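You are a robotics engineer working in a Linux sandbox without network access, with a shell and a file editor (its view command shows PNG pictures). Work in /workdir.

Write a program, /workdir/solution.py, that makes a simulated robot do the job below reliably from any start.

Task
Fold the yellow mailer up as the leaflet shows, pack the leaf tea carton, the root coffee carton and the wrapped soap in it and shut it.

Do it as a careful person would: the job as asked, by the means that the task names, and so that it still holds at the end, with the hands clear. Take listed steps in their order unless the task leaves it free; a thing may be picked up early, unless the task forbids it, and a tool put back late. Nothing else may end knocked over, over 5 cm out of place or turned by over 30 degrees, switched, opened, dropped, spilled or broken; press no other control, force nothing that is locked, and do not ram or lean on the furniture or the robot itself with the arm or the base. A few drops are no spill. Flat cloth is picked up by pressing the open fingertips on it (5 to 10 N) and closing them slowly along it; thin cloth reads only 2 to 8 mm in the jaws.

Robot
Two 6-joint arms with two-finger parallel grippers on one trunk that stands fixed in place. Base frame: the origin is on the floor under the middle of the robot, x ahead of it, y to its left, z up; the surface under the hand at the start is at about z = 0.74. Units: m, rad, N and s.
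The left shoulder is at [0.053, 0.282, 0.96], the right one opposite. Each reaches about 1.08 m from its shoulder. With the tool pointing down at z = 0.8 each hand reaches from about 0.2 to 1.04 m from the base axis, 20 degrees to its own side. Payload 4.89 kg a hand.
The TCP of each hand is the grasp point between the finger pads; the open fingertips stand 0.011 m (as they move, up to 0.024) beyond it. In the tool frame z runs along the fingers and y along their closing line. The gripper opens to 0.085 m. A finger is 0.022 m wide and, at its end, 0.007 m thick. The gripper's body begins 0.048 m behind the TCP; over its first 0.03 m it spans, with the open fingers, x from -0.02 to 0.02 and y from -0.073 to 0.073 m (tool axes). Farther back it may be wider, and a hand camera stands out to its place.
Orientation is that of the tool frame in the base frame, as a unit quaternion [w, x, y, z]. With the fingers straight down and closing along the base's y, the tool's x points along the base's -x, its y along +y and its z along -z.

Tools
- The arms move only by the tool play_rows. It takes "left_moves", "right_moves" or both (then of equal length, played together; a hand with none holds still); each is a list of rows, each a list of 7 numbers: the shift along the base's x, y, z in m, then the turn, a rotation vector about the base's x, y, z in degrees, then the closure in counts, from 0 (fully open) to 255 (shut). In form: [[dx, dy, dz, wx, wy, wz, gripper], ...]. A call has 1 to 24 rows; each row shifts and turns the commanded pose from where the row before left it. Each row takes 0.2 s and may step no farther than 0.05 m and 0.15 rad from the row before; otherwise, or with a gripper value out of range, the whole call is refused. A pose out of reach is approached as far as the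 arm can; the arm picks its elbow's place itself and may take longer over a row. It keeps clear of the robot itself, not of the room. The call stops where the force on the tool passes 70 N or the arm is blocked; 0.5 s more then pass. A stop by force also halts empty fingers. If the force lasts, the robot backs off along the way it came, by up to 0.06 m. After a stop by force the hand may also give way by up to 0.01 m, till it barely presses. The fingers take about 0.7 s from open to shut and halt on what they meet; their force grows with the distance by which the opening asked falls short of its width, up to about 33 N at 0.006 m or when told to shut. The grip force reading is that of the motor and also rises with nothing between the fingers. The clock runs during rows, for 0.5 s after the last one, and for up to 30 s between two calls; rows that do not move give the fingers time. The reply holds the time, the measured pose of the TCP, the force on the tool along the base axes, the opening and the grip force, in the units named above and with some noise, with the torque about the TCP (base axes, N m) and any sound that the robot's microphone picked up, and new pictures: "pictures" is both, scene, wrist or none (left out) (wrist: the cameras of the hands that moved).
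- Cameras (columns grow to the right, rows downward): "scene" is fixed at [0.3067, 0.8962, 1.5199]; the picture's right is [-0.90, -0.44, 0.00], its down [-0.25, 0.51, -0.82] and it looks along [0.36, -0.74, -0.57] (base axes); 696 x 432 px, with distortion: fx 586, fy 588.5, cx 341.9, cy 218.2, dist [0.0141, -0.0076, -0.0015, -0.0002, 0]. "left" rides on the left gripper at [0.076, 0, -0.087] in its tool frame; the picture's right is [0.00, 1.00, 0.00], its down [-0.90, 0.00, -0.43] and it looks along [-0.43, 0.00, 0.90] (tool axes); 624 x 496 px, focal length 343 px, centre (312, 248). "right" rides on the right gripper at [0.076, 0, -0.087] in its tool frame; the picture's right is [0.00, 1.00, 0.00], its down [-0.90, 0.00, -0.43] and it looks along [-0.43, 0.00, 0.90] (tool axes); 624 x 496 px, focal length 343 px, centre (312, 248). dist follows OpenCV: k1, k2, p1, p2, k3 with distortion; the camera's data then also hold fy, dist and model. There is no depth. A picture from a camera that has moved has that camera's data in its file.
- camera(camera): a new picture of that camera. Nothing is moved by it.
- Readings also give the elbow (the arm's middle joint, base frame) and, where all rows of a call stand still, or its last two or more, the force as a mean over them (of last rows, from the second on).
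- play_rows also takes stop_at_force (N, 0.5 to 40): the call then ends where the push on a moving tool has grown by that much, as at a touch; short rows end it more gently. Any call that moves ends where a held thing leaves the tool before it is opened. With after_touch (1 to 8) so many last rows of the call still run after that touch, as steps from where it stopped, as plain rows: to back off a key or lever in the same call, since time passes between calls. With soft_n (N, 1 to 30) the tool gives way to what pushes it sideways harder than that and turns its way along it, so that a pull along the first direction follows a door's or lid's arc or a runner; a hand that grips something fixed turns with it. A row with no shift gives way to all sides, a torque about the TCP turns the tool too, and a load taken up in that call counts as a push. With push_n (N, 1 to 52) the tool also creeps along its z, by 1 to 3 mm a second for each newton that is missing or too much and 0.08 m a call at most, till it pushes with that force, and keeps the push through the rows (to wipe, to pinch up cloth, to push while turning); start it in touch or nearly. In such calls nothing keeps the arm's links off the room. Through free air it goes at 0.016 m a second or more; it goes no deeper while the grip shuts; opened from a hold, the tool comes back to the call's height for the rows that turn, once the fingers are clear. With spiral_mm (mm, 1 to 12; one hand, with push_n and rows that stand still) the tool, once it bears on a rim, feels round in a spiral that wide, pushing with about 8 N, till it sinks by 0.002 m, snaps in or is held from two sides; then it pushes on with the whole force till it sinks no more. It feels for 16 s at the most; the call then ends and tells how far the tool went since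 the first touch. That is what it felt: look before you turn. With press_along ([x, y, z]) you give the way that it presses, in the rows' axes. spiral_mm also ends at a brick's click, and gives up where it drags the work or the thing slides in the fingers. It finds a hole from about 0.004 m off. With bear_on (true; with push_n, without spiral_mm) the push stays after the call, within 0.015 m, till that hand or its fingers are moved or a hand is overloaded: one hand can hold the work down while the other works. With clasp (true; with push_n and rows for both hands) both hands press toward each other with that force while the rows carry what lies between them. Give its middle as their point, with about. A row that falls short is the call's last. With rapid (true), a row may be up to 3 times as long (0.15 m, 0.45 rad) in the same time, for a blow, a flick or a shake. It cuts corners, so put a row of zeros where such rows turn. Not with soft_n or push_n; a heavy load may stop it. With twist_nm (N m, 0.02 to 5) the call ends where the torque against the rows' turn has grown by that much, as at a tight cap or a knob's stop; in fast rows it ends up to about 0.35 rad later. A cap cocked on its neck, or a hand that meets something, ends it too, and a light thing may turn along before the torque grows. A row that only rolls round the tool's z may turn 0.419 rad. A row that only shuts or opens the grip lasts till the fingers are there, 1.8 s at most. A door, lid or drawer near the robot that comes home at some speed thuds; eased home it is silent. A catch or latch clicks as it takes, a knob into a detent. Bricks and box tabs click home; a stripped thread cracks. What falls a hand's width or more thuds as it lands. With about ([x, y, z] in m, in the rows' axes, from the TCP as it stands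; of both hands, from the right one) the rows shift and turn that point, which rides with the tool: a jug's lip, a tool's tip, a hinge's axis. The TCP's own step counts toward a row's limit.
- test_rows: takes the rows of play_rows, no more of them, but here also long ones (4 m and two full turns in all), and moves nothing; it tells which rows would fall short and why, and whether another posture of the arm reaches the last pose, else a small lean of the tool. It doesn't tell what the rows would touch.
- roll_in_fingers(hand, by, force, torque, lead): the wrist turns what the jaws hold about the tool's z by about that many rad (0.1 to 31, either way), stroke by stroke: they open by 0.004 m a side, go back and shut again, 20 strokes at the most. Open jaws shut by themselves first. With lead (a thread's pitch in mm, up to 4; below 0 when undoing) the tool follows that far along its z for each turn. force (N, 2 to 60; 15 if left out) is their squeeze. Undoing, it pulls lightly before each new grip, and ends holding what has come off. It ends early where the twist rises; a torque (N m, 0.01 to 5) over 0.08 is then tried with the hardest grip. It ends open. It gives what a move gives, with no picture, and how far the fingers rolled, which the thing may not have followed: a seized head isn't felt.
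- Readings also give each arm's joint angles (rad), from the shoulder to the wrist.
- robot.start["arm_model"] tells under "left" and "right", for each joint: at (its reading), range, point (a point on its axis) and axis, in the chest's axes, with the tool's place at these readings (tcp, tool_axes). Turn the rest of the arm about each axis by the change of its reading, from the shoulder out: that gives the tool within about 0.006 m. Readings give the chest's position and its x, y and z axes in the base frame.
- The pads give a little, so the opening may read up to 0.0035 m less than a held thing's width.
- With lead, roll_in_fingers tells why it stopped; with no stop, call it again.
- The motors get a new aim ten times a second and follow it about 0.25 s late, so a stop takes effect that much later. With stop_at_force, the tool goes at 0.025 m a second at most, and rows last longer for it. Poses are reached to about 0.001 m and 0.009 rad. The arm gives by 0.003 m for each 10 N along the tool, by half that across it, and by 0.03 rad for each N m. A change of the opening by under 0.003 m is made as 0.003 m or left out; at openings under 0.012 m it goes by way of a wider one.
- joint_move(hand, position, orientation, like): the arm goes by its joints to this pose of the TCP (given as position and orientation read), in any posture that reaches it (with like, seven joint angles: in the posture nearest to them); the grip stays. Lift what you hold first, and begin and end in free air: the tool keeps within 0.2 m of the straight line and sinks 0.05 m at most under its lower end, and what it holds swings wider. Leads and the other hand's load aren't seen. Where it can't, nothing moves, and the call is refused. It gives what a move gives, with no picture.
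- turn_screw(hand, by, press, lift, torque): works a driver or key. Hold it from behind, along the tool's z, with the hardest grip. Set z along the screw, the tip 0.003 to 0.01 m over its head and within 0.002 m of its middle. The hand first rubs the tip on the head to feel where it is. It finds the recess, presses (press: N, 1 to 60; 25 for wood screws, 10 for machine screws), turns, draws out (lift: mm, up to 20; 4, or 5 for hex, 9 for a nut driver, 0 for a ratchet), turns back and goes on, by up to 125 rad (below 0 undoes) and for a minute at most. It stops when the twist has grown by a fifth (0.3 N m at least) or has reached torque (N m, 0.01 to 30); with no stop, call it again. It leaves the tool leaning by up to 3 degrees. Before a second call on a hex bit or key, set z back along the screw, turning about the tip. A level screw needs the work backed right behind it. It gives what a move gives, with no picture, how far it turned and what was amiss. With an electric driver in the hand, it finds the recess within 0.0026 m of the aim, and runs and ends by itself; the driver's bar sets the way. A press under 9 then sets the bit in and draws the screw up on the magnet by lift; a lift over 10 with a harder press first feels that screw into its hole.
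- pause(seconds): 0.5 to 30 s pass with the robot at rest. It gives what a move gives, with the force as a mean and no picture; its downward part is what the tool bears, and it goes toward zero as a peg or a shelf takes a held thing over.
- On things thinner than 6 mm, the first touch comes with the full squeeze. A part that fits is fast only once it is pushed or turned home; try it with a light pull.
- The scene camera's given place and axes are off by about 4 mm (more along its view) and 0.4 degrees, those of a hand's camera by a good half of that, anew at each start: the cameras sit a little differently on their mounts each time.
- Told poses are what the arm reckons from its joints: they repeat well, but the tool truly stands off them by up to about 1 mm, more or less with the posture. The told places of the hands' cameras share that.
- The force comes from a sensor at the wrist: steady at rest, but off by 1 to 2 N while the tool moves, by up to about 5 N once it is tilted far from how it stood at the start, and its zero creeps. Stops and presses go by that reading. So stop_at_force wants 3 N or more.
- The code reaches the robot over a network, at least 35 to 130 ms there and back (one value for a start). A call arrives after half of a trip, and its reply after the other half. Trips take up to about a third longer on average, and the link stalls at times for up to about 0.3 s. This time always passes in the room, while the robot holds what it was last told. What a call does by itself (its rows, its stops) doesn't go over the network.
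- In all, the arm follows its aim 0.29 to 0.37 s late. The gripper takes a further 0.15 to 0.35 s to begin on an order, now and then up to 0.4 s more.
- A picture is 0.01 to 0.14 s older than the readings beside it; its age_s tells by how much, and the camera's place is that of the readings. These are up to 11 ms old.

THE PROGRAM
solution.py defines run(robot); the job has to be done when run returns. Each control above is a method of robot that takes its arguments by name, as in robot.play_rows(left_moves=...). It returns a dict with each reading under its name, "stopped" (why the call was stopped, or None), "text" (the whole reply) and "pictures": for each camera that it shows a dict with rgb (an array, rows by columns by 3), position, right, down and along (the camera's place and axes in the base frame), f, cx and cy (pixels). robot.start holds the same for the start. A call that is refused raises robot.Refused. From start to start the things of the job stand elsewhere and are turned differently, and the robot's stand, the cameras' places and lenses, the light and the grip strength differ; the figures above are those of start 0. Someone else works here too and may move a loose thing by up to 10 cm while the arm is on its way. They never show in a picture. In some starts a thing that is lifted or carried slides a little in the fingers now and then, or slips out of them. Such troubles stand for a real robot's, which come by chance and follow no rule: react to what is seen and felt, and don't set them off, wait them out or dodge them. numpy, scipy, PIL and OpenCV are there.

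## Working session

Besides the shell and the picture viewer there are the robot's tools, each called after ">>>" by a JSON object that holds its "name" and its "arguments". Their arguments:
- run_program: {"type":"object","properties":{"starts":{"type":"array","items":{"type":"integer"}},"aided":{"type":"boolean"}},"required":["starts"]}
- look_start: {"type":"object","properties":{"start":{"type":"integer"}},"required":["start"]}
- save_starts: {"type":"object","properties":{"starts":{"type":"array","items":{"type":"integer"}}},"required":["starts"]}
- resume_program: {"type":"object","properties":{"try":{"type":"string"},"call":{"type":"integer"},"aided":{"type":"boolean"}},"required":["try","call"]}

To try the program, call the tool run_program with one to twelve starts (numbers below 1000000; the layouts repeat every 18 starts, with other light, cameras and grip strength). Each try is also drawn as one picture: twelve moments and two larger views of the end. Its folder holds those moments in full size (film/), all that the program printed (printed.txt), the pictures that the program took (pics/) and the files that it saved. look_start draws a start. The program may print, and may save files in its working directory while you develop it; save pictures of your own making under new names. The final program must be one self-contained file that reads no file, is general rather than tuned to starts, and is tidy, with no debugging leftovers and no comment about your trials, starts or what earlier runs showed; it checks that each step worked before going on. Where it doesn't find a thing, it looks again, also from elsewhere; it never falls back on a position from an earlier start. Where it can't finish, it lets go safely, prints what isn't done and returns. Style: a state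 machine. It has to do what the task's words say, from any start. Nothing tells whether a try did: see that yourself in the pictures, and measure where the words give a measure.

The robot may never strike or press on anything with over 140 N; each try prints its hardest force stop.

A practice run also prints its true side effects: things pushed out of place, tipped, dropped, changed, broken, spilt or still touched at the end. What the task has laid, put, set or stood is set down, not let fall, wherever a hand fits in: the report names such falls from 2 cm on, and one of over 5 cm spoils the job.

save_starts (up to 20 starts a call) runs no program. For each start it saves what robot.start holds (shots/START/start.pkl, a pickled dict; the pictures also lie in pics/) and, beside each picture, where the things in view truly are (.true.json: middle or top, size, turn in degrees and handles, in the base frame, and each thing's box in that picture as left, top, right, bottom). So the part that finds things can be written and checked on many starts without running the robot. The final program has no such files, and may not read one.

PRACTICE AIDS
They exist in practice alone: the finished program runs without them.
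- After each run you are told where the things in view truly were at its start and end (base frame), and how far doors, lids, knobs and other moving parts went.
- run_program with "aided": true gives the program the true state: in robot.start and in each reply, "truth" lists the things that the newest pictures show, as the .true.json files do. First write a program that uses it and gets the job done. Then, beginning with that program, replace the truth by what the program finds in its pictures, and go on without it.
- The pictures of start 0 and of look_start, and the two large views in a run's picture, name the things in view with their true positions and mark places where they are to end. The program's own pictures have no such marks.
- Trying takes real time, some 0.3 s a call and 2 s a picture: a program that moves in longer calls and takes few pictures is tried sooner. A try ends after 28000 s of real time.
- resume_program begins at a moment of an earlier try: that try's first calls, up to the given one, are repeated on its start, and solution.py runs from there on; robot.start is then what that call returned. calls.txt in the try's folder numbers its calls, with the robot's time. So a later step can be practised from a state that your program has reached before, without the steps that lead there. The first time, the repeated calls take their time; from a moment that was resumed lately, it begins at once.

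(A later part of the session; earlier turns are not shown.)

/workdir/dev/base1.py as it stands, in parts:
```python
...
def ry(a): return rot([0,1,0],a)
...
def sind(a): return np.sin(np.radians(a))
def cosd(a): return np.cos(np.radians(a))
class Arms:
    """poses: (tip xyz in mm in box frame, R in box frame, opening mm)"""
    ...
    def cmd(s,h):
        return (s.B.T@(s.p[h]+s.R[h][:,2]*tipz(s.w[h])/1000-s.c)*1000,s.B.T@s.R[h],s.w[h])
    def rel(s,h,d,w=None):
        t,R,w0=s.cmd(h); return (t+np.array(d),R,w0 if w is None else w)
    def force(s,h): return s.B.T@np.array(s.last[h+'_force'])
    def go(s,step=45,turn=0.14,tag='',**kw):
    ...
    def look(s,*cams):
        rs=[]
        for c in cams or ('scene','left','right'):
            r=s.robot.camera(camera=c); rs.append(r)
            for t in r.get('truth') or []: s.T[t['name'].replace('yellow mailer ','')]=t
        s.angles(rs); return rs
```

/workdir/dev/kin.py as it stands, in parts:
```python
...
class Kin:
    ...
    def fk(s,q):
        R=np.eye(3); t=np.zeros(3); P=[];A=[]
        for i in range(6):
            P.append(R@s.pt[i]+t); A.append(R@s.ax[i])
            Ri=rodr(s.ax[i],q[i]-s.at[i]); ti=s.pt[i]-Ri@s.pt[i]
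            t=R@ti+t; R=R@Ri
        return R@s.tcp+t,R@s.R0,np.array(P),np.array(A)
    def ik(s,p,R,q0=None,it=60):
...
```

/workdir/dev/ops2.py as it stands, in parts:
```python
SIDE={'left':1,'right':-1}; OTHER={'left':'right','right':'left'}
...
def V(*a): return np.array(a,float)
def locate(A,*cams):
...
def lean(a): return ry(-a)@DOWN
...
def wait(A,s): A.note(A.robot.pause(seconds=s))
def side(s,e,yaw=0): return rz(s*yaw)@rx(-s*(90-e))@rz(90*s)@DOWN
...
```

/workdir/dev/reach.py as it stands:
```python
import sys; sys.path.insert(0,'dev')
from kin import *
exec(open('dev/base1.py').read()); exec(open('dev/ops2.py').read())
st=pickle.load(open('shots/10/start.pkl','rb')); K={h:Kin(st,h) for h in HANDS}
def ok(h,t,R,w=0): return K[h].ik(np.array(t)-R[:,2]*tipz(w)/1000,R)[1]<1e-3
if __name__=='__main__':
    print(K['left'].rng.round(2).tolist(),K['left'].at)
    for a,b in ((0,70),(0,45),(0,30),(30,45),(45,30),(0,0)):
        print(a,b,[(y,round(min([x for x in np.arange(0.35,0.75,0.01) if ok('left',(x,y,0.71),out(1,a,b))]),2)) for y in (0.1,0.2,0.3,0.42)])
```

```bash
cd /workdir && cat >> dev/ops2.py <<'EOF'
def hold2(A,h,u=94,force=25):
    s=SIDE[h]; R=side(s,15); w=60; P=lambda z,du=0:(V(-12,s*(u-11*sind(15)+du),z+11*cosd(15)),R,w)
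    A.go(**{h:[P(100,60),P(75)]},tag=None); f0=A.force(h)[2]
    A.go(**{h:P(65-force/3)},step=5,tag='hold')
    for i in range(3):
        f=A.force(h)[2]-f0
        if f>force*0.8: break
        A.go(**{h:A.rel(h,[0,0,-(force-f)/3])},step=5,tag='hold')
def unhold2(A,h):
    s=SIDE[h]; t,R,w=A.cmd(h)
    A.go(**{h:[(V(t[0],t[1],90),R,w),(V(t[0],s*170,110),R,w)]},step=20,tag=None)
def flap(A,h,pics='scene'):
    s=SIDE[h]; R0=side(s,70)
    P=lambda a,r,w:(V(54-r*sind(a),s*45,166.5+r*cosd(a)),ry(-a)@R0,w)
    A.go(**{h:[(V(0,s*200,250),R0,45),P(0,85,45),P(0,25,45)]},tag='at flap',pictures=pics)
    A.go(**{h:[P(0,25,w) for w in (30,15,0,0,0)]},tag='pinch',pictures=pics)
    A.go(**{h:[P(a,25,0) for a in range(5,51,5)]},tag='50',pictures=pics)
    A.go(**{h:[P(a,25,0) for a in range(55,101,5)]},tag='100',pictures=pics)
    wait(A,2)
    A.go(**{h:[P(a,25,0) for a in range(95,59,-5)]+[P(60,25,w) for w in (15,30,30,30)]+[P(60,85,30)]},tag='off',pictures=pics)
def wing(A,h,pics='scene',top=160):
    s=SIDE[h]; R=side(s,15)
    def P(g,du=0,dx=0):
        p,r=((6,-13),47) if g<54 else ((0,-4.7),36.8) if g<90 else ((0,0),32.1)
        u=87.3+r*cosd(g)+1.5*sind(g)-p[0]+du+2.8; X=54-r*sind(g)+1.5*cosd(g)-p[1]+dx
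        w=np.interp(g,[110,top],[42,55.5-X]) if g>110 else 42
        return (V(X+w/2,s*u,118),R,w)
    A.go(**{h:[(V(0,s*190,130),R,42),P(0,45,12),P(0,0,12)]},tag='behind',pictures=pics)
    A.go(**{h:[P(g) for g in range(0,51,10)]},step=10,tag='50',pictures=pics)
    A.go(**{h:[P(g) for g in range(60,111,10)]},step=10,tag='110',pictures=pics)
    A.go(**{h:[P(g) for g in list(range(115,top+1,5))+[top]*2]},step=10,tag='top',pictures=pics)
    wait(A,3)
    A.go(**{h:[P(g) for g in range(top-5,79,-5)]+[P(80,80)]},step=20,tag='off',pictures=pics)
def onflap(psi,phi,a,r=33,w=50):
    R=lean(a); d=V(-cosd(psi-phi),0,sind(psi-phi)); n=V(d[2],0,-d[0])
    return (V(54-104*cosd(psi),0,62.5+104*sind(psi))+r*d+1.5*n+11*R[:,0],R,w)
def shut(A,h,pics='scene'):
    s=SIDE[h]; t,R,w=onflap(90,90,0)
    A.go(**{h:[(V(0,s*190,230),R,w),(t+V(0,0,55),R,w)]},tag='above',pictures=pics)
    A.go(**{h:[(t+V(4,0,30),R,w),(t+V(1,0,15),R,w),(t,R,w),onflap(88,100,0)]},step=8,tag='flat',pictures=pics)
    A.go(**{h:[onflap(p,np.interp(p,[45,85],[112,102]),0) for p in range(85,39,-5)]},tag='40',pictures=pics)
    A.go(**{h:[onflap(p,112,0) for p in range(37,21,-3)]},tag='22',pictures=pics)
EOF
cat > dev/x.py <<'EOF'
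def run(robot):
    A=Arms(robot); locate(A,'scene')
    hold2(A,'left')
    flap(A,'right')
    A.go(right=(V(-20,-190,200),side(-1,45),42),tag=None)
    wing(A,'right')
    hold2(A,'right',97); unhold2(A,'left')
    wing(A,'left')
    shut(A,'left')
EOF
cat dev/base1.py dev/ops2.py dev/x.py > solution.py
```

```text
(no output)
```

>>> {"name": "resume_program", "arguments": {"try": "runs/027_start10", "call": 141, "aided": true}}

```text
start 10: the program crashed; ended at 308 s after 7 calls; force stops 0; side effects: gift box flap is still touched; gift box left roll is still touched; picture: runs/028_start10/film.png
truly, at the start (base frame, m): yellow mailer middle [0.772, 0.152, 0.741], turned -85.0 degrees; leaf tea carton middle [0.992, 0.375, 0.75], turned 24.0 degrees; yellow mailer inside top [0.776, 0.153, 0.743], turned -85.0 degrees; root coffee carton middle [0.789, -0.168, 0.75], turned -173.0 degrees; wrapped soap middle [0.947, -0.05, 0.749], turned -126.0 degrees; yellow mailer left front ear middle [0.679, 0.263, 0.741], turned to -0.0 degrees (shut 90.0, open 0.0); crank knob middle [0.772, -0.325, 0.754], turned -90.0 degrees; yellow mailer left wall top middle [0.758, 0.315, 0.741], turned to 0.0 degrees (shut 90.0, open 0.0); yellow mailer left outer wall middle [0.761, 0.281, 0.741], turned to -0.0 degrees (shut 90.0, open 0.0); yellow mailer left inner wall middle [0.755, 0.348, 0.741], turned to 0.0 degrees (shut 90.0, open 0.0); yellow mailer front wall middle [0.688, 0.145, 0.741], turned to 0.0 degrees (shut 90.0, open 0.0); mill drawer middle [0.753, -0.405, 0.758], turned -90.0 degrees; yellow mailer right inner wall middle [0.789, -0.043, 0.741], turned to 0.0 degrees (shut 90.0, open 0.0); yellow mailer left back ear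 middle [0.844, 0.278, 0.741], turned to 0.0 degrees (shut 90.0, open 0.0); knurled nut middle [0.862, -0.325, 0.748], turned -90.0 degrees; yellow mailer right front ear middle [0.699, 0.027, 0.741], turned to -0.0 degrees (shut 90.0, open 0.0)
truly, at the end (base frame, m): yellow mailer middle [0.724, 0.148, 0.741], turned -90.0 degrees; leaf tea carton middle [0.73, 0.205, 0.753], turned 0.0 degrees; yellow mailer inside top [0.728, 0.148, 0.743], turned -90.0 degrees; root coffee carton middle [0.731, 0.091, 0.753], turned -179.0 degrees; wrapped soap middle [0.729, 0.148, 0.752], turned 180.0 degrees; yellow mailer left wall top middle [0.724, 0.243, 0.802], turned to 95.0 degrees (shut 90.0, open 0.0); yellow mailer left outer wall middle [0.724, 0.246, 0.772], turned to 89.6 degrees (shut 90.0, open 0.0); yellow mailer left inner wall middle [0.724, 0.239, 0.772], turned to 85.4 degrees (shut 90.0, open 0.0); yellow mailer left front ear middle [0.693, 0.243, 0.771], turned to 89.5 degrees (shut 90.0, open 0.0); yellow mailer tuck flap middle [0.75, 0.148, 0.903], turned to 98.1 degrees (shut 90.0, open 0.0); yellow mailer left lid wing middle [0.777, 0.257, 0.855], turned to 1.4 degrees (shut 90.0, open 0.0); yellow mailer lid middle [0.778, 0.148, 0.855], turned to 1.7 degrees (shut 90.0, open 0.0); yellow mailer right lid wing middle [0.778, 0.038, 0.855], turned to 0.0 degrees (shut 90.0, open 0.0); yellow mailer right wall top middle [0.724, 0.052, 0.803], turned to 82.1 degrees (shut 90.0, open 0.0); yellow mailer front wall middle [0.67, 0.147, 0.772], turned to 89.4 degrees (shut 90.0, open 0.0); yellow mailer right inner wall middle [0.724, 0.056, 0.773], turned to 97.1 degrees (shut 90.0, open 0.0)
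truly, parts that move: yellow mailer left front ear turns from 90 (shut) to 0 (open) degrees: -0 at the start, -0 to 89.5 on the way, 89.5 at the end; yellow mailer left wall top turns from 90 (shut) to 0 (open) degrees: 0 at the start, 0 to 95 on the way, 95 at the end; yellow mailer left outer wall turns from 90 (shut) to 0 (open) degrees: -0 at the start, -0 to 89.8 on the way, 89.6 at the end; yellow mailer left inner wall turns from 90 (shut) to 0 (open) degrees: 0 at the start, 0 to 104.2 on the way, 85.4 at the end; yellow mailer front wall turns from 90 (shut) to 0 (open) degrees: 0 at the start, 0 to 89.4 on the way, 89.4 at the end; yellow mailer right inner wall turns from 90 (shut) to 0 (open) degrees: 0 at the start, 0 to 107.3 on the way, 97.1 at the end; yellow mailer left back ear turns from 90 (shut) to 0 (open) degrees: 0 at the start, 0 to 89.5 on the way, 89.5 at the end; yellow mailer right front ear turns from 90 (shut) to 0 (open) degrees: -0 at the start, -0 to 90 on the way, 89.5 at the end
/workdir/runs/027_start10/state.pkl
    ([0.723, 0.147, 0.741], -90.0, 0) LFE=90 LIW=99 LOW=90 LWT=81 RBE=90 RFE=90 RIW=97 ROW=90 RWT=82
295.1 hold L [-12.5, 89.9, 73.5] F[-3.4, 0.7, 19.5] w60.0
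299.7 at flap R [53.9, -45.3, 191.7] F[-0.3, 1.5, 0.7] w44.7
     BW=89 FW=89 LBE=90 LIW=86 LWT=95
302.1 pinch R [54.5, -45.5, 190.7] F[-1.0, 0.3, 0.7] w3.3
    ([0.723, 0.147, 0.742], -90.0, 0) 
304.9 50 R [34.3, -45.6, 182.7] F[-2.8, -1.8, 2.0] w3.3
    ([0.724, 0.147, 0.742], -90.0, 0) L=2 TF=47
   ! 6 ['the right forearm leant on something, up to 30 N', 'stops so far: 1', 'stopped in row 10 (right hand): the arm was blocked (forearm on something outside); the commanded pose is now the measured one']
307.9 100 R [29.8, -46.1, 163.3] F[-3.3, -3.8, 4.9] w2.7
    ([0.724, 0.148, 0.741], -90.0, 0) TF=98
Traceback (most recent call last):
  File "solution.py", line 273, in run
    flap(A,'right')
    ~~~~^^^^^^^^^^^
  File "solution.py", line 245, in flap
    A.go(**{h:[P(a,25,0) for a in range(55,101,5)]},tag='100',pictures=pics)
    ~~~~^^^^^^^^^^^^^^^^^^^^^^^^^^^^^^^^^^^^^^^^^^^^^^^^^^^^^^^^^^^^^^^^^^^^
  File "solution.py", line 90, in go
    if bad and 'stop_at_force' not in kw: raise RuntimeError('stopped')
                                          ^^^^^^^^^^^^^^^^^^^^^^^^^^^^^
RuntimeError: stopped
```

```bash
cd /workdir && cat > tmp/t.py <<'EOF'
exec(open('dev/reach.py').read().split("if __name__")[0])
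c=np.array([0.723,0.147,0.74]); s=-1; q=None
for a in range(0,101,10):
    R=ry(-a)@side(s,70); t=c+V(54-25*sind(a),s*45,166.5+25*cosd(a))/1000
    q,e=K['right'].ik(t-R[:,2]*0.0237,R,q); p,_,P,Ax=K['right'].fk(q)
    print(a,round(e,4),q.round(2),P[2:].round(3).tolist())
EOF
python3 tmp/t.py; ls runs/028_start10/film
```

```text
0 0.0 [0.38 0.92 0.78 1.83 1.25 1.97] [[0.371, -0.288, 1.218], [0.732, -0.144, 1.168], [0.685, -0.026, 1.168], [0.777, 0.045, 1.087]]
10 0.0 [0.4  0.82 1.01 2.13 1.32 1.98] [[0.343, -0.292, 1.25], [0.691, -0.143, 1.148], [0.641, -0.026, 1.148], [0.746, 0.045, 1.084]]
20 0.0 [0.43 0.76 1.2  2.41 1.39 1.98] [[0.324, -0.292, 1.268], [0.654, -0.142, 1.12], [0.601, -0.026, 1.121], [0.715, 0.045, 1.076]]
30 0.0 [0.45 0.73 1.34 2.69 1.47 1.96] [[0.313, -0.289, 1.276], [0.622, -0.139, 1.087], [0.566, -0.025, 1.087], [0.687, 0.045, 1.063]]
40 0.0 [0.48 0.74 1.45 2.95 1.55 1.93] [[0.311, -0.282, 1.274], [0.595, -0.135, 1.048], [0.537, -0.022, 1.048], [0.661, 0.045, 1.045]]
50 0.0 [0.5  0.78 1.52 3.22 1.62 1.89] [[0.318, -0.27, 1.263], [0.575, -0.129, 1.003], [0.514, -0.018, 1.003], [0.639, 0.045, 1.023]]
60 0.0 [0.52 0.84 1.55 3.47 1.68 1.82] [[0.331, -0.256, 1.243], [0.562, -0.122, 0.956], [0.498, -0.012, 0.956], [0.621, 0.045, 0.997]]
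70 0.0 [0.54 0.93 1.55 3.72 1.73 1.75] [[0.349, -0.239, 1.214], [0.556, -0.115, 0.906], [0.491, -0.006, 0.906], [0.607, 0.045, 0.968]]
80 0.0 [0.55 1.03 1.5  3.94 1.76 1.66] [[0.368, -0.223, 1.177], [0.559, -0.106, 0.856], [0.492, 0.002, 0.856], [0.599, 0.045, 0.938]]
90 0.0 [0.55 1.15 1.41 4.13 1.78 1.57] [[0.386, -0.21, 1.134], [0.569, -0.097, 0.807], [0.502, 0.011, 0.807], [0.596, 0.045, 0.907]]
100 0.0 [0.55 1.27 1.29 4.29 1.76 1.48] [[0.402, -0.202, 1.087], [0.587, -0.088, 0.76], [0.521, 0.02, 0.76], [0.599, 0.045, 0.875]]
00_185s.png
01_196s.png
02_208s.png
03_232s.png
04_245s.png
05_260s.png
06_275s.png
07_288s.png
08_300s.png
09_305s.png
10_308s.png
11_308s.png
```

View /workdir/runs/028_start10/film.png

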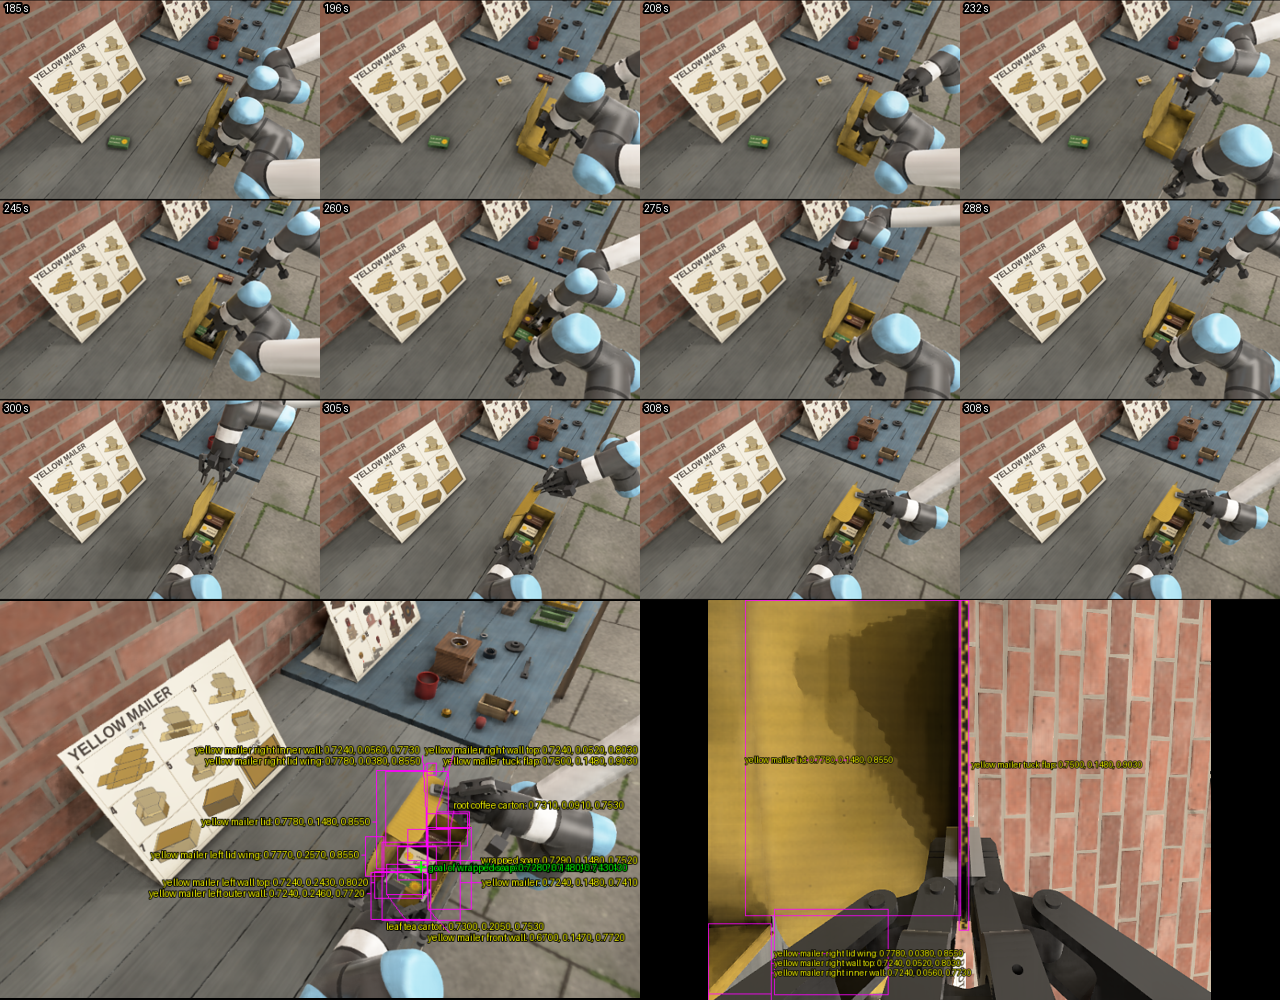

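```bash
cd /workdir && sed -i 's/for a in range(55,101,5)\]},tag=.100./for a in range(55,86,5)]},tag="85"/; s/range(95,59,-5)\]+\[P(60,25,w) for w in (15,30,30,30)\]+\[P(60,85,30)\]/range(80,49,-5)]+[P(50,25,w) for w in (15,30,30,30)]+[P(50,85,30)]/' dev/ops2.py && grep -n '"85"\|P(50,85' dev/ops2.py; cat dev/base1.py dev/ops2.py dev/x.py > solution.py
```

```text
137:    A.go(**{h:[P(a,25,0) for a in range(55,86,5)]},tag="85",pictures=pics)
139:    A.go(**{h:[P(a,25,0) for a in range(80,49,-5)]+[P(50,25,w) for w in (15,30,30,30)]+[P(50,85,30)]},tag='off',pictures=pics)
```

>>> {"name": "resume_program", "arguments": {"try": "runs/027_start10", "call": 141, "aided": true}}

```text
start 10: the program ran to its end; ended at 376 s after 31 calls; force stops 0; side effects: gift box right roll is still touched; picture: runs/029_start10/film.png
truly, at the start (base frame, m): yellow mailer middle [0.772, 0.152, 0.741], turned -85.0 degrees; leaf tea carton middle [0.992, 0.375, 0.75], turned 24.0 degrees; yellow mailer inside top [0.776, 0.153, 0.743], turned -85.0 degrees; root coffee carton middle [0.789, -0.168, 0.75], turned -173.0 degrees; wrapped soap middle [0.947, -0.05, 0.749], turned -126.0 degrees; yellow mailer left front ear middle [0.679, 0.263, 0.741], turned to -0.0 degrees (shut 90.0, open 0.0); crank knob middle [0.772, -0.325, 0.754], turned -90.0 degrees; yellow mailer left wall top middle [0.758, 0.315, 0.741], turned to 0.0 degrees (shut 90.0, open 0.0); yellow mailer left outer wall middle [0.761, 0.281, 0.741], turned to -0.0 degrees (shut 90.0, open 0.0); yellow mailer left inner wall middle [0.755, 0.348, 0.741], turned to 0.0 degrees (shut 90.0, open 0.0); yellow mailer front wall middle [0.688, 0.145, 0.741], turned to 0.0 degrees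 (shut 90.0, open 0.0); mill drawer middle [0.753, -0.405, 0.758], turned -90.0 degrees; yellow mailer right inner wall middle [0.789, -0.043, 0.741], turned to 0.0 degrees (shut 90.0, open 0.0); yellow mailer left back ear middle [0.844, 0.278, 0.741], turned to 0.0 degrees (shut 90.0, open 0.0); knurled nut middle [0.862, -0.325, 0.748], turned -90.0 degrees; yellow mailer right front ear middle [0.699, 0.027, 0.741], turned to -0.0 degrees (shut 90.0, open 0.0)
truly, at the end (base frame, m): yellow mailer middle [0.724, 0.147, 0.741], turned -90.0 degrees; leaf tea carton middle [0.729, 0.205, 0.753], turned 0.0 degrees; yellow mailer inside top [0.728, 0.147, 0.743], turned -90.0 degrees; root coffee carton middle [0.731, 0.091, 0.753], turned -179.0 degrees; wrapped soap middle [0.729, 0.148, 0.752], turned -180.0 degrees; yellow mailer right wall top middle [0.724, 0.053, 0.803], turned to 82.2 degrees (shut 90.0, open 0.0); yellow mailer right outer wall middle [0.724, 0.049, 0.772], turned to 89.9 degrees (shut 90.0, open 0.0); yellow mailer right inner wall middle [0.724, 0.056, 0.773], turned to 97.0 degrees (shut 90.0, open 0.0); yellow mailer front wall middle [0.669, 0.147, 0.772], turned to 89.5 degrees (shut 90.0, open 0.0); yellow mailer right lid wing middle [0.756, 0.062, 0.856], turned to 93.0 degrees (shut 90.0, open 0.0); yellow mailer lid middle [0.777, 0.148, 0.855], turned to -1.4 degrees (shut 90.0, open 0.0); yellow mailer left wall top middle [0.723, 0.243, 0.802], turned to 93.8 degrees (shut 90.0, open 0.0); yellow mailer left front ear middle [0.693, 0.242, 0.771], turned to 89.5 degrees (shut 90.0, open 0.0); yellow mailer left inner wall middle [0.723, 0.239, 0.772], turned to 85.5 degrees (shut 90.0, open 0.0); yellow mailer back wall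 middle [0.777, 0.148, 0.772], turned to 90.7 degrees (shut 90.0, open 0.0); yellow mailer left lid wing middle [0.755, 0.233, 0.856], turned to 93.3 degrees (shut 90.0, open 0.0)
truly, parts that move: yellow mailer left front ear turns from 90 (shut) to 0 (open) degrees: -0 at the start, -0 to 89.5 on the way, 89.5 at the end; yellow mailer left wall top turns from 90 (shut) to 0 (open) degrees: 0 at the start, 0 to 94.9 on the way, 93.8 at the end; yellow mailer left outer wall turns from 90 (shut) to 0 (open) degrees: -0 at the start, -0 to 89.7 on the way, 89.6 at the end; yellow mailer left inner wall turns from 90 (shut) to 0 (open) degrees: 0 at the start, 0 to 98.6 on the way, 85.5 at the end; yellow mailer front wall turns from 90 (shut) to 0 (open) degrees: 0 at the start, 0 to 89.5 on the way, 89.5 at the end; yellow mailer right inner wall turns from 90 (shut) to 0 (open) degrees: 0 at the start, 0 to 97.1 on the way, 97 at the end; yellow mailer left back ear turns from 90 (shut) to 0 (open) degrees: 0 at the start, 0 to 0 on the way, 0 at the end; yellow mailer right front ear turns from 90 (shut) to 0 (open) degrees: -0 at the start, -0 to 90 on the way, 89.5 at the end
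/workdir/runs/027_start10/state.pkl
    ([0.723, 0.147, 0.741], -90.0, 0) LFE=90 LIW=99 LOW=90 LWT=81 RBE=90 RFE=90 RIW=97 ROW=90 RWT=82
295.2 hold L [-12.6, 90.4, 73.7] F[-4.6, 2.5, 19.5] w60.9
299.8 at flap R [53.9, -45.4, 192.0] F[-0.2, 1.5, 0.6] w44.7
     BW=89 FW=89 LIW=86 LWT=95
302.1 pinch R [54.4, -45.4, 191.0] F[-0.5, 0.5, 0.2] w2.7
    ([0.724, 0.147, 0.742], -90.0, 0) 
304.9 50 R [34.0, -45.8, 183.2] F[-2.8, -1.8, 1.9] w2.7
     L=2 TF=47
307.1 85 R [29.0, -46.0, 169.2] F[-2.8, -1.6, 5.2] w2.7
    ([0.724, 0.147, 0.741], -90.0, 0) TF=84
313.9 off R [-10.8, -46.1, 220.5] F[-2.7, -1.3, 1.8] w30.0
     TF=46
319.5 behind R [101.7, -131.3, 117.2] F[-1.3, 0.3, 1.0] w42.0
321.7 50 R [54.0, -116.1, 117.1] F[-0.5, -1.8, 1.6] w42.0
    ([0.724, 0.147, 0.742], -90.0, 1) L=5 RLW=38
323.7 110 R [45.1, -81.3, 117.0] F[-0.8, -2.2, 0.9] w42.0
     L=2 RLW=108
326.9 top R [49.9, -61.2, 117.1] F[-1.0, -2.4, 1.2] w12.3
    ([0.724, 0.148, 0.742], -90.0, 0) L=0 RLW=161
335.4 off R [44.6, -177.6, 116.9] F[-1.0, 0.9, 1.6] w41.1
    ([0.724, 0.148, 0.741], -90.0, 0) RLW=93
338.6 hold R [-11.1, -94.2, 74.4] F[-1.1, 3.1, 19.8] w60.0
339.5 hold R [-11.1, -94.2, 74.4] F[-0.1, 1.4, 23.3] w60.0
   ! 17 ['stopped in row 3 (left hand): the held thing left the tool; the commanded pose is now the measured one']
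345.0 behind L [100.7, 130.2, 118.3] F[-1.3, 3.5, -0.9] w42.0
    ([0.724, 0.148, 0.742], -90.0, 0) 
347.2 50 L [52.1, 115.3, 118.1] F[-0.3, 5.7, -0.4] w42.0
    ([0.724, 0.148, 0.743], -90.0, 1) LLW=40
349.2 110 L [43.7, 80.1, 118.8] F[-0.3, 5.9, -0.7] w42.0
     LLW=111 L=3
352.4 top L [48.3, 60.5, 118.7] F[-0.4, 6.4, -0.1] w12.9
     LLW=161 L=0
361.8 off L [43.7, 176.4, 118.0] F[-1.2, 2.8, -1.2] w41.1
    ([0.724, 0.147, 0.741], -90.0, 0) LLW=93 L=-1
367.3 above L [9.9, 0.1, 222.9] F[-0.3, 0.2, -0.7] w50.1
369.9 flat L [6.9, -0.1, 162.9] F[-1.7, 0.8, 2.9] w50.4
     BW=88 L=-3 TF=101
373.7 40 L [-48.2, -0.2, 98.6] F[0.0, -0.3, -0.1] w50.1
     L=-1 TF=55
375.7 22 L [-55.3, -0.9, 68.4] F[-0.1, 0.1, -0.3] w50.1
     BW=91
```

```bash
cd /workdir && python3 - <<'EOF'
s=open('dev/ops2.py').read()
s=s[:s.index('def onflap')]+'''def fold(s,psi,phi,w=None,up=0):
    """jaws astride the flap's crease"""
    e=phi-psi; F=V(54-104*cosd(psi),s*10,62.5+104*sind(psi))
    d=V(-cosd(e),0,-sind(e)); n=V(-sind(e),0,cosd(e)); l=max(0,phi/2-psi)
    x=V(cosd(l),0,sind(l)); R=ry(-l)@side(s,90)
    p,r=(V(-13,0,6),45) if e<-36 else (V(-4.7,0,0),34.7) if e<0 else (V(0,0,0),30)
    a=F+r*d+1.5*n-p
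    m=V(sind(psi),0,cosd(psi))
    w=max(36,(1.5+(F-a)@m)/(x@m))
    return (a+x*w/2+V(0,0,up),R,w)
def onlid(s,psi,l,w,up=0):
    b=V(54-74*cosd(psi),s*10,62.5+74*sind(psi)+up)+1.5*V(sind(psi),0,cosd(psi))
    return (b-w/2*V(cosd(l),0,sind(l)),ry(-l)@side(s,90),w)
def shut(A,h,pics='scene'):
    s=SIDE[h]; phi=lambda p:np.interp(p,[42,55,72,85,90],[112,98,74,58,46])
    t,R,w=fold(s,90,46,up=35)
    A.go(**{h:[(V(0,s*190,230),R,w),(t,R,w)]},tag='above',pictures=pics)
    A.go(**{h:[fold(s,p,phi(p)) for p in range(90,71,-3)]},step=10,tag='72',pictures=pics)
    A.go(**{h:[fold(s,p,phi(p)) for p in range(69,53,-3)]},tag='54',pictures=pics)
    A.go(**{h:[fold(s,p,phi(p)) for p in range(51,35,-3)]},tag='36',pictures=pics)
    A.go(**{h:[fold(s,p,phi(p)) for p in range(33,23,-3)]},tag='24',pictures=pics)
    A.go(**{h:[onlid(s,22,28,50),onlid(s,18,15,60),onlid(s,10,0,60)]},tag='10',pictures=pics)
    A.go(**{h:[onlid(s,p,0,60) for p in (7,4,2,0)]},tag='0',pictures=pics)
    A.go(**{h:onlid(s,0,0,60,-4)},tag='-4',pictures=pics)
    wait(A,4)
    A.go(**{h:onlid(s,0,0,60,80)},step=15,tag='off',pictures=pics)
'''
open('dev/ops2.py','w').write(s)
EOF
cat > dev/x.py <<'EOF'
def run(robot):
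    A=Arms(robot); A.look('scene')
    shut(A,'left')
    unhold2(A,'right'); A.look(); wait(A,10); A.look()
EOF
cat dev/base1.py dev/ops2.py dev/x.py > solution.py; tail -7 runs/029_start10/calls.txt
```

```text
166 352.4 s play_rows
167 356.0 s pause
168 361.8 s play_rows
169 367.3 s play_rows
170 369.9 s play_rows
171 373.7 s play_rows
172 375.7 s play_rows
```

>>> {"name": "resume_program", "arguments": {"try": "runs/029_start10", "call": 168, "aided": true}}

```text
start 10: the program ran to its end; ended at 400 s after 19 calls; force stops 0; side effects: none; picture: runs/030_start10/film.png
truly, at the start (base frame, m): yellow mailer middle [0.772, 0.152, 0.741], turned -85.0 degrees; leaf tea carton middle [0.992, 0.375, 0.75], turned 24.0 degrees; yellow mailer inside top [0.776, 0.153, 0.743], turned -85.0 degrees; root coffee carton middle [0.789, -0.168, 0.75], turned -173.0 degrees; wrapped soap middle [0.947, -0.05, 0.749], turned -126.0 degrees; yellow mailer left front ear middle [0.679, 0.263, 0.741], turned to -0.0 degrees (shut 90.0, open 0.0); crank knob middle [0.772, -0.325, 0.754], turned -90.0 degrees; yellow mailer left wall top middle [0.758, 0.315, 0.741], turned to 0.0 degrees (shut 90.0, open 0.0); yellow mailer left outer wall middle [0.761, 0.281, 0.741], turned to -0.0 degrees (shut 90.0, open 0.0); yellow mailer left inner wall middle [0.755, 0.348, 0.741], turned to 0.0 degrees (shut 90.0, open 0.0); yellow mailer front wall middle [0.688, 0.145, 0.741], turned to 0.0 degrees (shut 90.0, open 0.0); mill drawer middle [0.753, -0.405, 0.758], turned -90.0 degrees; yellow mailer right inner wall middle [0.789, -0.043, 0.741], turned to 0.0 degrees (shut 90.0, open 0.0); yellow mailer left back ear middle [0.844, 0.278, 0.741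], turned to 0.0 degrees (shut 90.0, open 0.0); knurled nut middle [0.862, -0.325, 0.748], turned -90.0 degrees; yellow mailer right front ear middle [0.699, 0.027, 0.741], turned to -0.0 degrees (shut 90.0, open 0.0)
truly, at the end (base frame, m): yellow mailer right wall top middle [0.724, 0.052, 0.803], turned to 82.2 degrees (shut 90.0, open 0.0); yellow mailer lid middle [0.724, 0.147, 0.801], turned to 90.8 degrees (shut 90.0, open 0.0); yellow mailer right outer wall middle [0.724, 0.049, 0.772], turned to 89.6 degrees (shut 90.0, open 0.0); yellow mailer right front ear middle [0.694, 0.052, 0.771], turned to 89.5 degrees (shut 90.0, open 0.0); yellow mailer right inner wall middle [0.724, 0.056, 0.773], turned to 97.0 degrees (shut 90.0, open 0.0); yellow mailer right lid wing middle [0.725, 0.062, 0.778], turned to 93.0 degrees (shut 90.0, open 0.0); yellow mailer tuck flap middle [0.672, 0.147, 0.772], turned to 88.8 degrees (shut 90.0, open 0.0); yellow mailer front wall middle [0.669, 0.147, 0.772], turned to 89.2 degrees (shut 90.0, open 0.0); yellow mailer left wall top middle [0.723, 0.243, 0.802], turned to 93.8 degrees (shut 90.0, open 0.0); yellow mailer left lid wing middle [0.724, 0.233, 0.778], turned to 93.3 degrees (shut 90.0, open 0.0); yellow mailer left front ear middle [0.693, 0.242, 0.771], turned to 89.5 degrees (shut 90.0, open 0.0); yellow mailer left inner wall middle [0.723, 0.239, 0.772], turned to 85.5 degrees (shut 90.0, open 0.0); yellow mailer left outer wall middle [0.723, 0.246, 0.772], turned to 89.6 degrees (shut 90.0, open 0.0); yellow mailer back wall middle [0.777, 0.148, 0.772], turned to 91.2 degrees (shut 90.0, open 0.0); knurled nut middle [0.862, -0.325, 0.748], turned -90.0 degrees; mill hopper middle [0.947, -0.38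, 0.765], turned -90.0 degrees
truly, parts that move: yellow mailer left front ear turns from 90 (shut) to 0 (open) degrees: -0 at the start, -0 to 89.5 on the way, 89.5 at the end; yellow mailer left wall top turns from 90 (shut) to 0 (open) degrees: 0 at the start, 0 to 94.9 on the way, 93.8 at the end; yellow mailer left outer wall turns from 90 (shut) to 0 (open) degrees: -0 at the start, -0 to 89.7 on the way, 89.6 at the end; yellow mailer left inner wall turns from 90 (shut) to 0 (open) degrees: 0 at the start, 0 to 98.6 on the way, 85.5 at the end; yellow mailer front wall turns from 90 (shut) to 0 (open) degrees: 0 at the start, 0 to 89.5 on the way, 89.2 at the end; yellow mailer right inner wall turns from 90 (shut) to 0 (open) degrees: 0 at the start, 0 to 97.1 on the way, 97 at the end; yellow mailer left back ear turns from 90 (shut) to 0 (open) degrees: 0 at the start, 0 to 0 on the way, 0 at the end; yellow mailer right front ear turns from 90 (shut) to 0 (open) degrees: -0 at the start, -0 to 90 on the way, 89.5 at the end
/workdir/runs/029_start10/state.pkl
    ([0.724, 0.147, 0.741], -90.0, 0) BW=90 FW=90 LLW=93 LOW=90 LWT=94 RFE=90 RIW=97 RLW=93 ROW=90 RWT=82
366.7 above L [52.9, 9.5, 228.4] F[-0.3, 0.1, -0.4] w38.1
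     TF=45
369.7 72 L [9.7, 9.5, 163.2] F[0.3, -1.3, 3.1] w35.1
     BW=91 L=17 TF=72
371.7 54 L [-11.4, 9.0, 128.2] F[-2.4, -0.5, 3.9] w39.3
     L=35 TF=94
373.7 36 L [-23.9, 8.8, 102.9] F[-2.9, 0.3, 2.2] w36.9
     L=53 TF=106
375.3 24 L [-30.4, 8.8, 85.3] F[-3.4, -0.6, 1.1] w36.3
     LFE=90 L=66
377.1 10 L [-48.6, 9.1, 78.4] F[2.9, -0.1, 1.8] w60.9
     L=77 TF=100
378.7 0 L [-50.7, 9.0, 65.3] F[-0.1, 0.3, 2.1] w60.3
     L=88 TF=92
379.7 -4 L [-50.4, 9.2, 61.6] F[0.4, 0.4, 2.0] w60.3
     L=90 TF=89
386.5 off L [-50.2, 8.7, 144.4] F[-0.2, -0.1, -1.1] w60.3
     LIW=86
```

View /workdir/runs/030_start10/film.png

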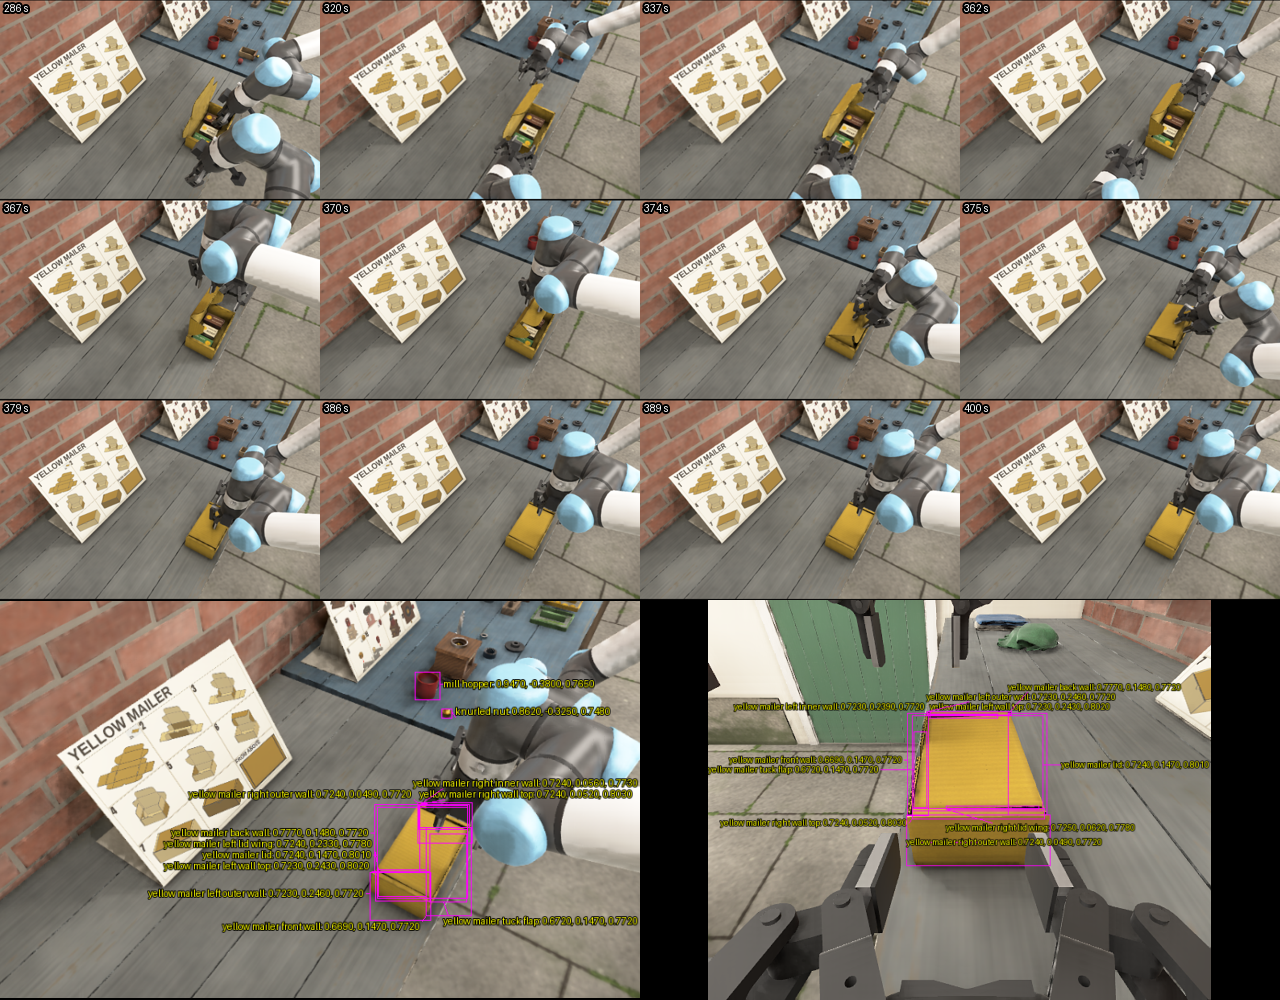

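```bash
cd /workdir
cp dev/ops2.py dev/ops2_full.py; tail -5 runs/030_start10/printed.txt
```

```text
     L=88 TF=92
379.7 -4 L [-50.4, 9.2, 61.6] F[0.4, 0.4, 2.0] w60.3
     L=90 TF=89
386.5 off L [-50.2, 8.7, 144.4] F[-0.2, -0.1, -1.1] w60.3
     LIW=86
```

>>> {"name": "save_starts", "arguments": {"starts": [18,19,20,21,22,23,24,25,26,27,28,29,30,31,32,33,34,35]}}

```text
shots/18: start.pkl, pics/000_scene.true.json, pics/000_right.true.json, pics/000_left.true.json
shots/19: start.pkl, pics/000_scene.true.json, pics/000_right.true.json, pics/000_left.true.json
shots/20: start.pkl, pics/000_scene.true.json, pics/000_right.true.json, pics/000_left.true.json
shots/21: start.pkl, pics/000_scene.true.json, pics/000_right.true.json, pics/000_left.true.json
shots/22: start.pkl, pics/000_scene.true.json, pics/000_right.true.json, pics/000_left.true.json
shots/23: start.pkl, pics/000_scene.true.json, pics/000_right.true.json, pics/000_left.true.json
shots/24: start.pkl, pics/000_scene.true.json, pics/000_right.true.json, pics/000_left.true.json
shots/25: start.pkl, pics/000_scene.true.json, pics/000_right.true.json, pics/000_left.true.json
shots/26: start.pkl, pics/000_scene.true.json, pics/000_right.true.json, pics/000_left.true.json
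shots/27: start.pkl, pics/000_scene.true.json, pics/000_right.true.json, pics/000_left.true.json
shots/28: start.pkl, pics/000_scene.true.json, pics/000_right.true.json, pics/000_left.true.json
shots/29: start.pkl, pics/000_scene.true.json, pics/000_right.true.json, pics/000_left.true.json
shots/30: start.pkl, pics/000_scene.true.json, pics/000_right.true.json, pics/000_left.true.json
shots/31: start.pkl, pics/000_scene.true.json, pics/000_right.true.json, pics/000_left.true.json
shots/32: start.pkl, pics/000_scene.true.json, pics/000_right.true.json, pics/000_left.true.json
shots/33: start.pkl, pics/000_scene.true.json, pics/000_right.true.json, pics/000_left.true.json
shots/34: start.pkl, pics/000_scene.true.json, pics/000_right.true.json, pics/000_left.true.json
shots/35: start.pkl, pics/000_scene.true.json, pics/000_right.true.json, pics/000_left.true.json
```

```bash
cd /workdir && cat > tmp/t.py <<'EOF'
import json,glob,pickle,numpy as np,cv2
ims=[]
for s in range(36):
    T={}
    for f in glob.glob(f'shots/{s}/pics/*.true.json')+glob.glob(f'shots/{s}/*.true.json'):
        for t in json.load(open(f))['things']: T[t['name']]=t
    st=pickle.load(open(f'shots/{s}/start.pkl','rb'))
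    m=T.get('yellow mailer')
    if s<18 or s in (18,19,20):
        c=np.array(m['centre'])
        print(s,m['centre'],m['yaw']+90,m['size'],[(n[:4],((np.array(T[n]['centre'])-c)[:2]*1000).round().astype(int).tolist(),int(T[n]['yaw'])) for n in ('leaf tea carton','root coffee carton','wrapped soap') if n in T])
    if s>=18:
        h='left' if m and m['centre'][1]>0.05 else 'right'
        im=cv2.resize(st['pictures'][h]['rgb'][:,:,::-1],(234,186),interpolation=cv2.INTER_AREA); cv2.putText(im,str(s),(3,14),0,0.5,(0,0,255)); ims.append(im)
cv2.imwrite('tmp/a.png',np.vstack([np.hstack(ims[i:i+6]) for i in range(0,18,6)]))
print({k:v for k,v in st['pictures']['left'].items() if k!='rgb'}, st.keys())
EOF
python3 tmp/t.py
```

```text
0 [0.706, -0.007, 0.741] -11.0 [0.196, 0.108, 0.003] [('leaf', [45, 283], 69), ('root', [64, -288], -79), ('wrap', [179, -226], 38)]
1 [0.756, 0.015, 0.741] -22.0 [0.196, 0.108, 0.003] [('leaf', [-22, 328], -10), ('root', [-45, -294], 135), ('wrap', [49, -338], 159)]
2 [0.771, 0.112, 0.741] -31.0 [0.196, 0.108, 0.003] [('leaf', [-4, 393], 77), ('root', [137, -282], 47), ('wrap', [232, -274], 113)]
3 [0.772, -0.034, 0.741] 2.0 [0.196, 0.108, 0.003] [('leaf', [8, 306], -63), ('root', [-53, -316], 158), ('wrap', [76, -354], -139)]
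4 [0.714, 0.123, 0.741] 2.0 [0.196, 0.108, 0.003] [('leaf', [153, 293], -123), ('root', [-5, -307], 143), ('wrap', [118, -232], -17)]
5 [0.76, 0.003, 0.741] 18.0 [0.196, 0.108, 0.003] [('leaf', [-2, 304], -98), ('root', [169, -235], 178), ('wrap', [51, -300], 84)]
6 [0.776, 0.22, 0.741] -25.0 [0.196, 0.108, 0.003] [('leaf', [22, 329], -77), ('root', [138, -355], -103), ('wrap', [11, -292], 2)]
7 [0.782, -0.031, 0.741] 0.0 [0.196, 0.108, 0.003] [('leaf', [-133, 231], -147), ('root', [-123, -289], -73), ('wrap', [193, -225], -53)]
8 [0.754, 0.049, 0.741] -7.0 [0.196, 0.108, 0.003] [('leaf', [-73, 282], 164), ('root', [-60, -293], 153), ('wrap', [168, -226], 75)]
9 [0.736, 0.125, 0.741] -21.0 [0.196, 0.108, 0.003] [('leaf', [164, 258], 174), ('root', [-54, -293], 1), ('wrap', [211, -231], 152)]
10 [0.772, 0.152, 0.741] 5.0 [0.196, 0.108, 0.003] [('leaf', [220, 223], 24), ('root', [17, -320], -173), ('wrap', [175, -202], -126)]
11 [0.77, 0.107, 0.741] -28.0 [0.196, 0.108, 0.003] [('leaf', [-35, 264], 110), ('root', [194, -259], -48), ('wrap', [-11, -251], -89)]
12 [0.746, -0.083, 0.741] -10.0 [0.196, 0.108, 0.003] [('leaf', [42, 283], -14), ('root', [-52, -287], 76), ('wrap', [158, -244], -179)]
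13 [0.746, 0.081, 0.741] -14.0 [0.196, 0.108, 0.003] [('leaf', [-77, 228], 71), ('root', [-82, -309], -154), ('wrap', [141, -238], 119)]
14 [0.767, 0.013, 0.741] -24.0 [0.196, 0.108, 0.003] [('leaf', [-57, 285], 81), ('root', [-46, -287], -60), ('wrap', [114, -267], -94)]
15 [0.704, 0.074, 0.741] 19.0 [0.196, 0.108, 0.003] [('leaf', [68, 273], -105), ('root', [17, -336], -152), ('wrap', [125, -321], 138)]
16 [0.734, -0.038, 0.741] -21.0 [0.196, 0.108, 0.003] [('leaf', [-2, 378], -123), ('root', [-60, -332], 125), ('wrap', [61, -250], -99)]
17 [0.728, -0.003, 0.741] 6.0 [0.196, 0.108, 0.003] [('leaf', [22, 336], 145), ('root', [137, -210], -11), ('wrap', [107, -317], -129)]
18 [0.706, -0.006, 0.741] -11.0 [0.196, 0.108, 0.003] [('leaf', [45, 282], 70), ('root', [64, -288], -79), ('wrap', [179, -227], 38)]
19 [0.756, 0.014, 0.741] -22.0 [0.196, 0.108, 0.003] [('leaf', [-22, 329], -10), ('root', [-45, -293], 135), ('wrap', [49, -337], 159)]
20 [0.771, 0.112, 0.741] -31.0 [0.196, 0.108, 0.003] [('leaf', [-4, 393], 77), ('root', [137, -282], 47), ('wrap', [232, -274], 113)]
{'position': array([0.4517, 0.1874, 1.1621]), 'right': array([ 0.0014,  1.    , -0.0013]), 'down': array([ 9.025e-01, -7.000e-04,  4.308e-01]), 'along': array([ 0.4308, -0.0019, -0.9025]), 'f': 343.0, 'cx': 312.0, 'cy': 248.0, 'age_s': 0.046} dict_keys(['stopped', 'text', 'clock', 'left_position', 'left_orientation', 'left_force', 'left_torque', 'left_width', 'left_gripper_force', 'left_joint angles', 'left_elbow', 'right_position', 'right_orientation', 'right_force', 'right_torque', 'right_width', 'right_gripper_force', 'right_joint angles', 'right_elbow', 'chest position', 'chest axes', 'pictures', 'arm_model'])
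```

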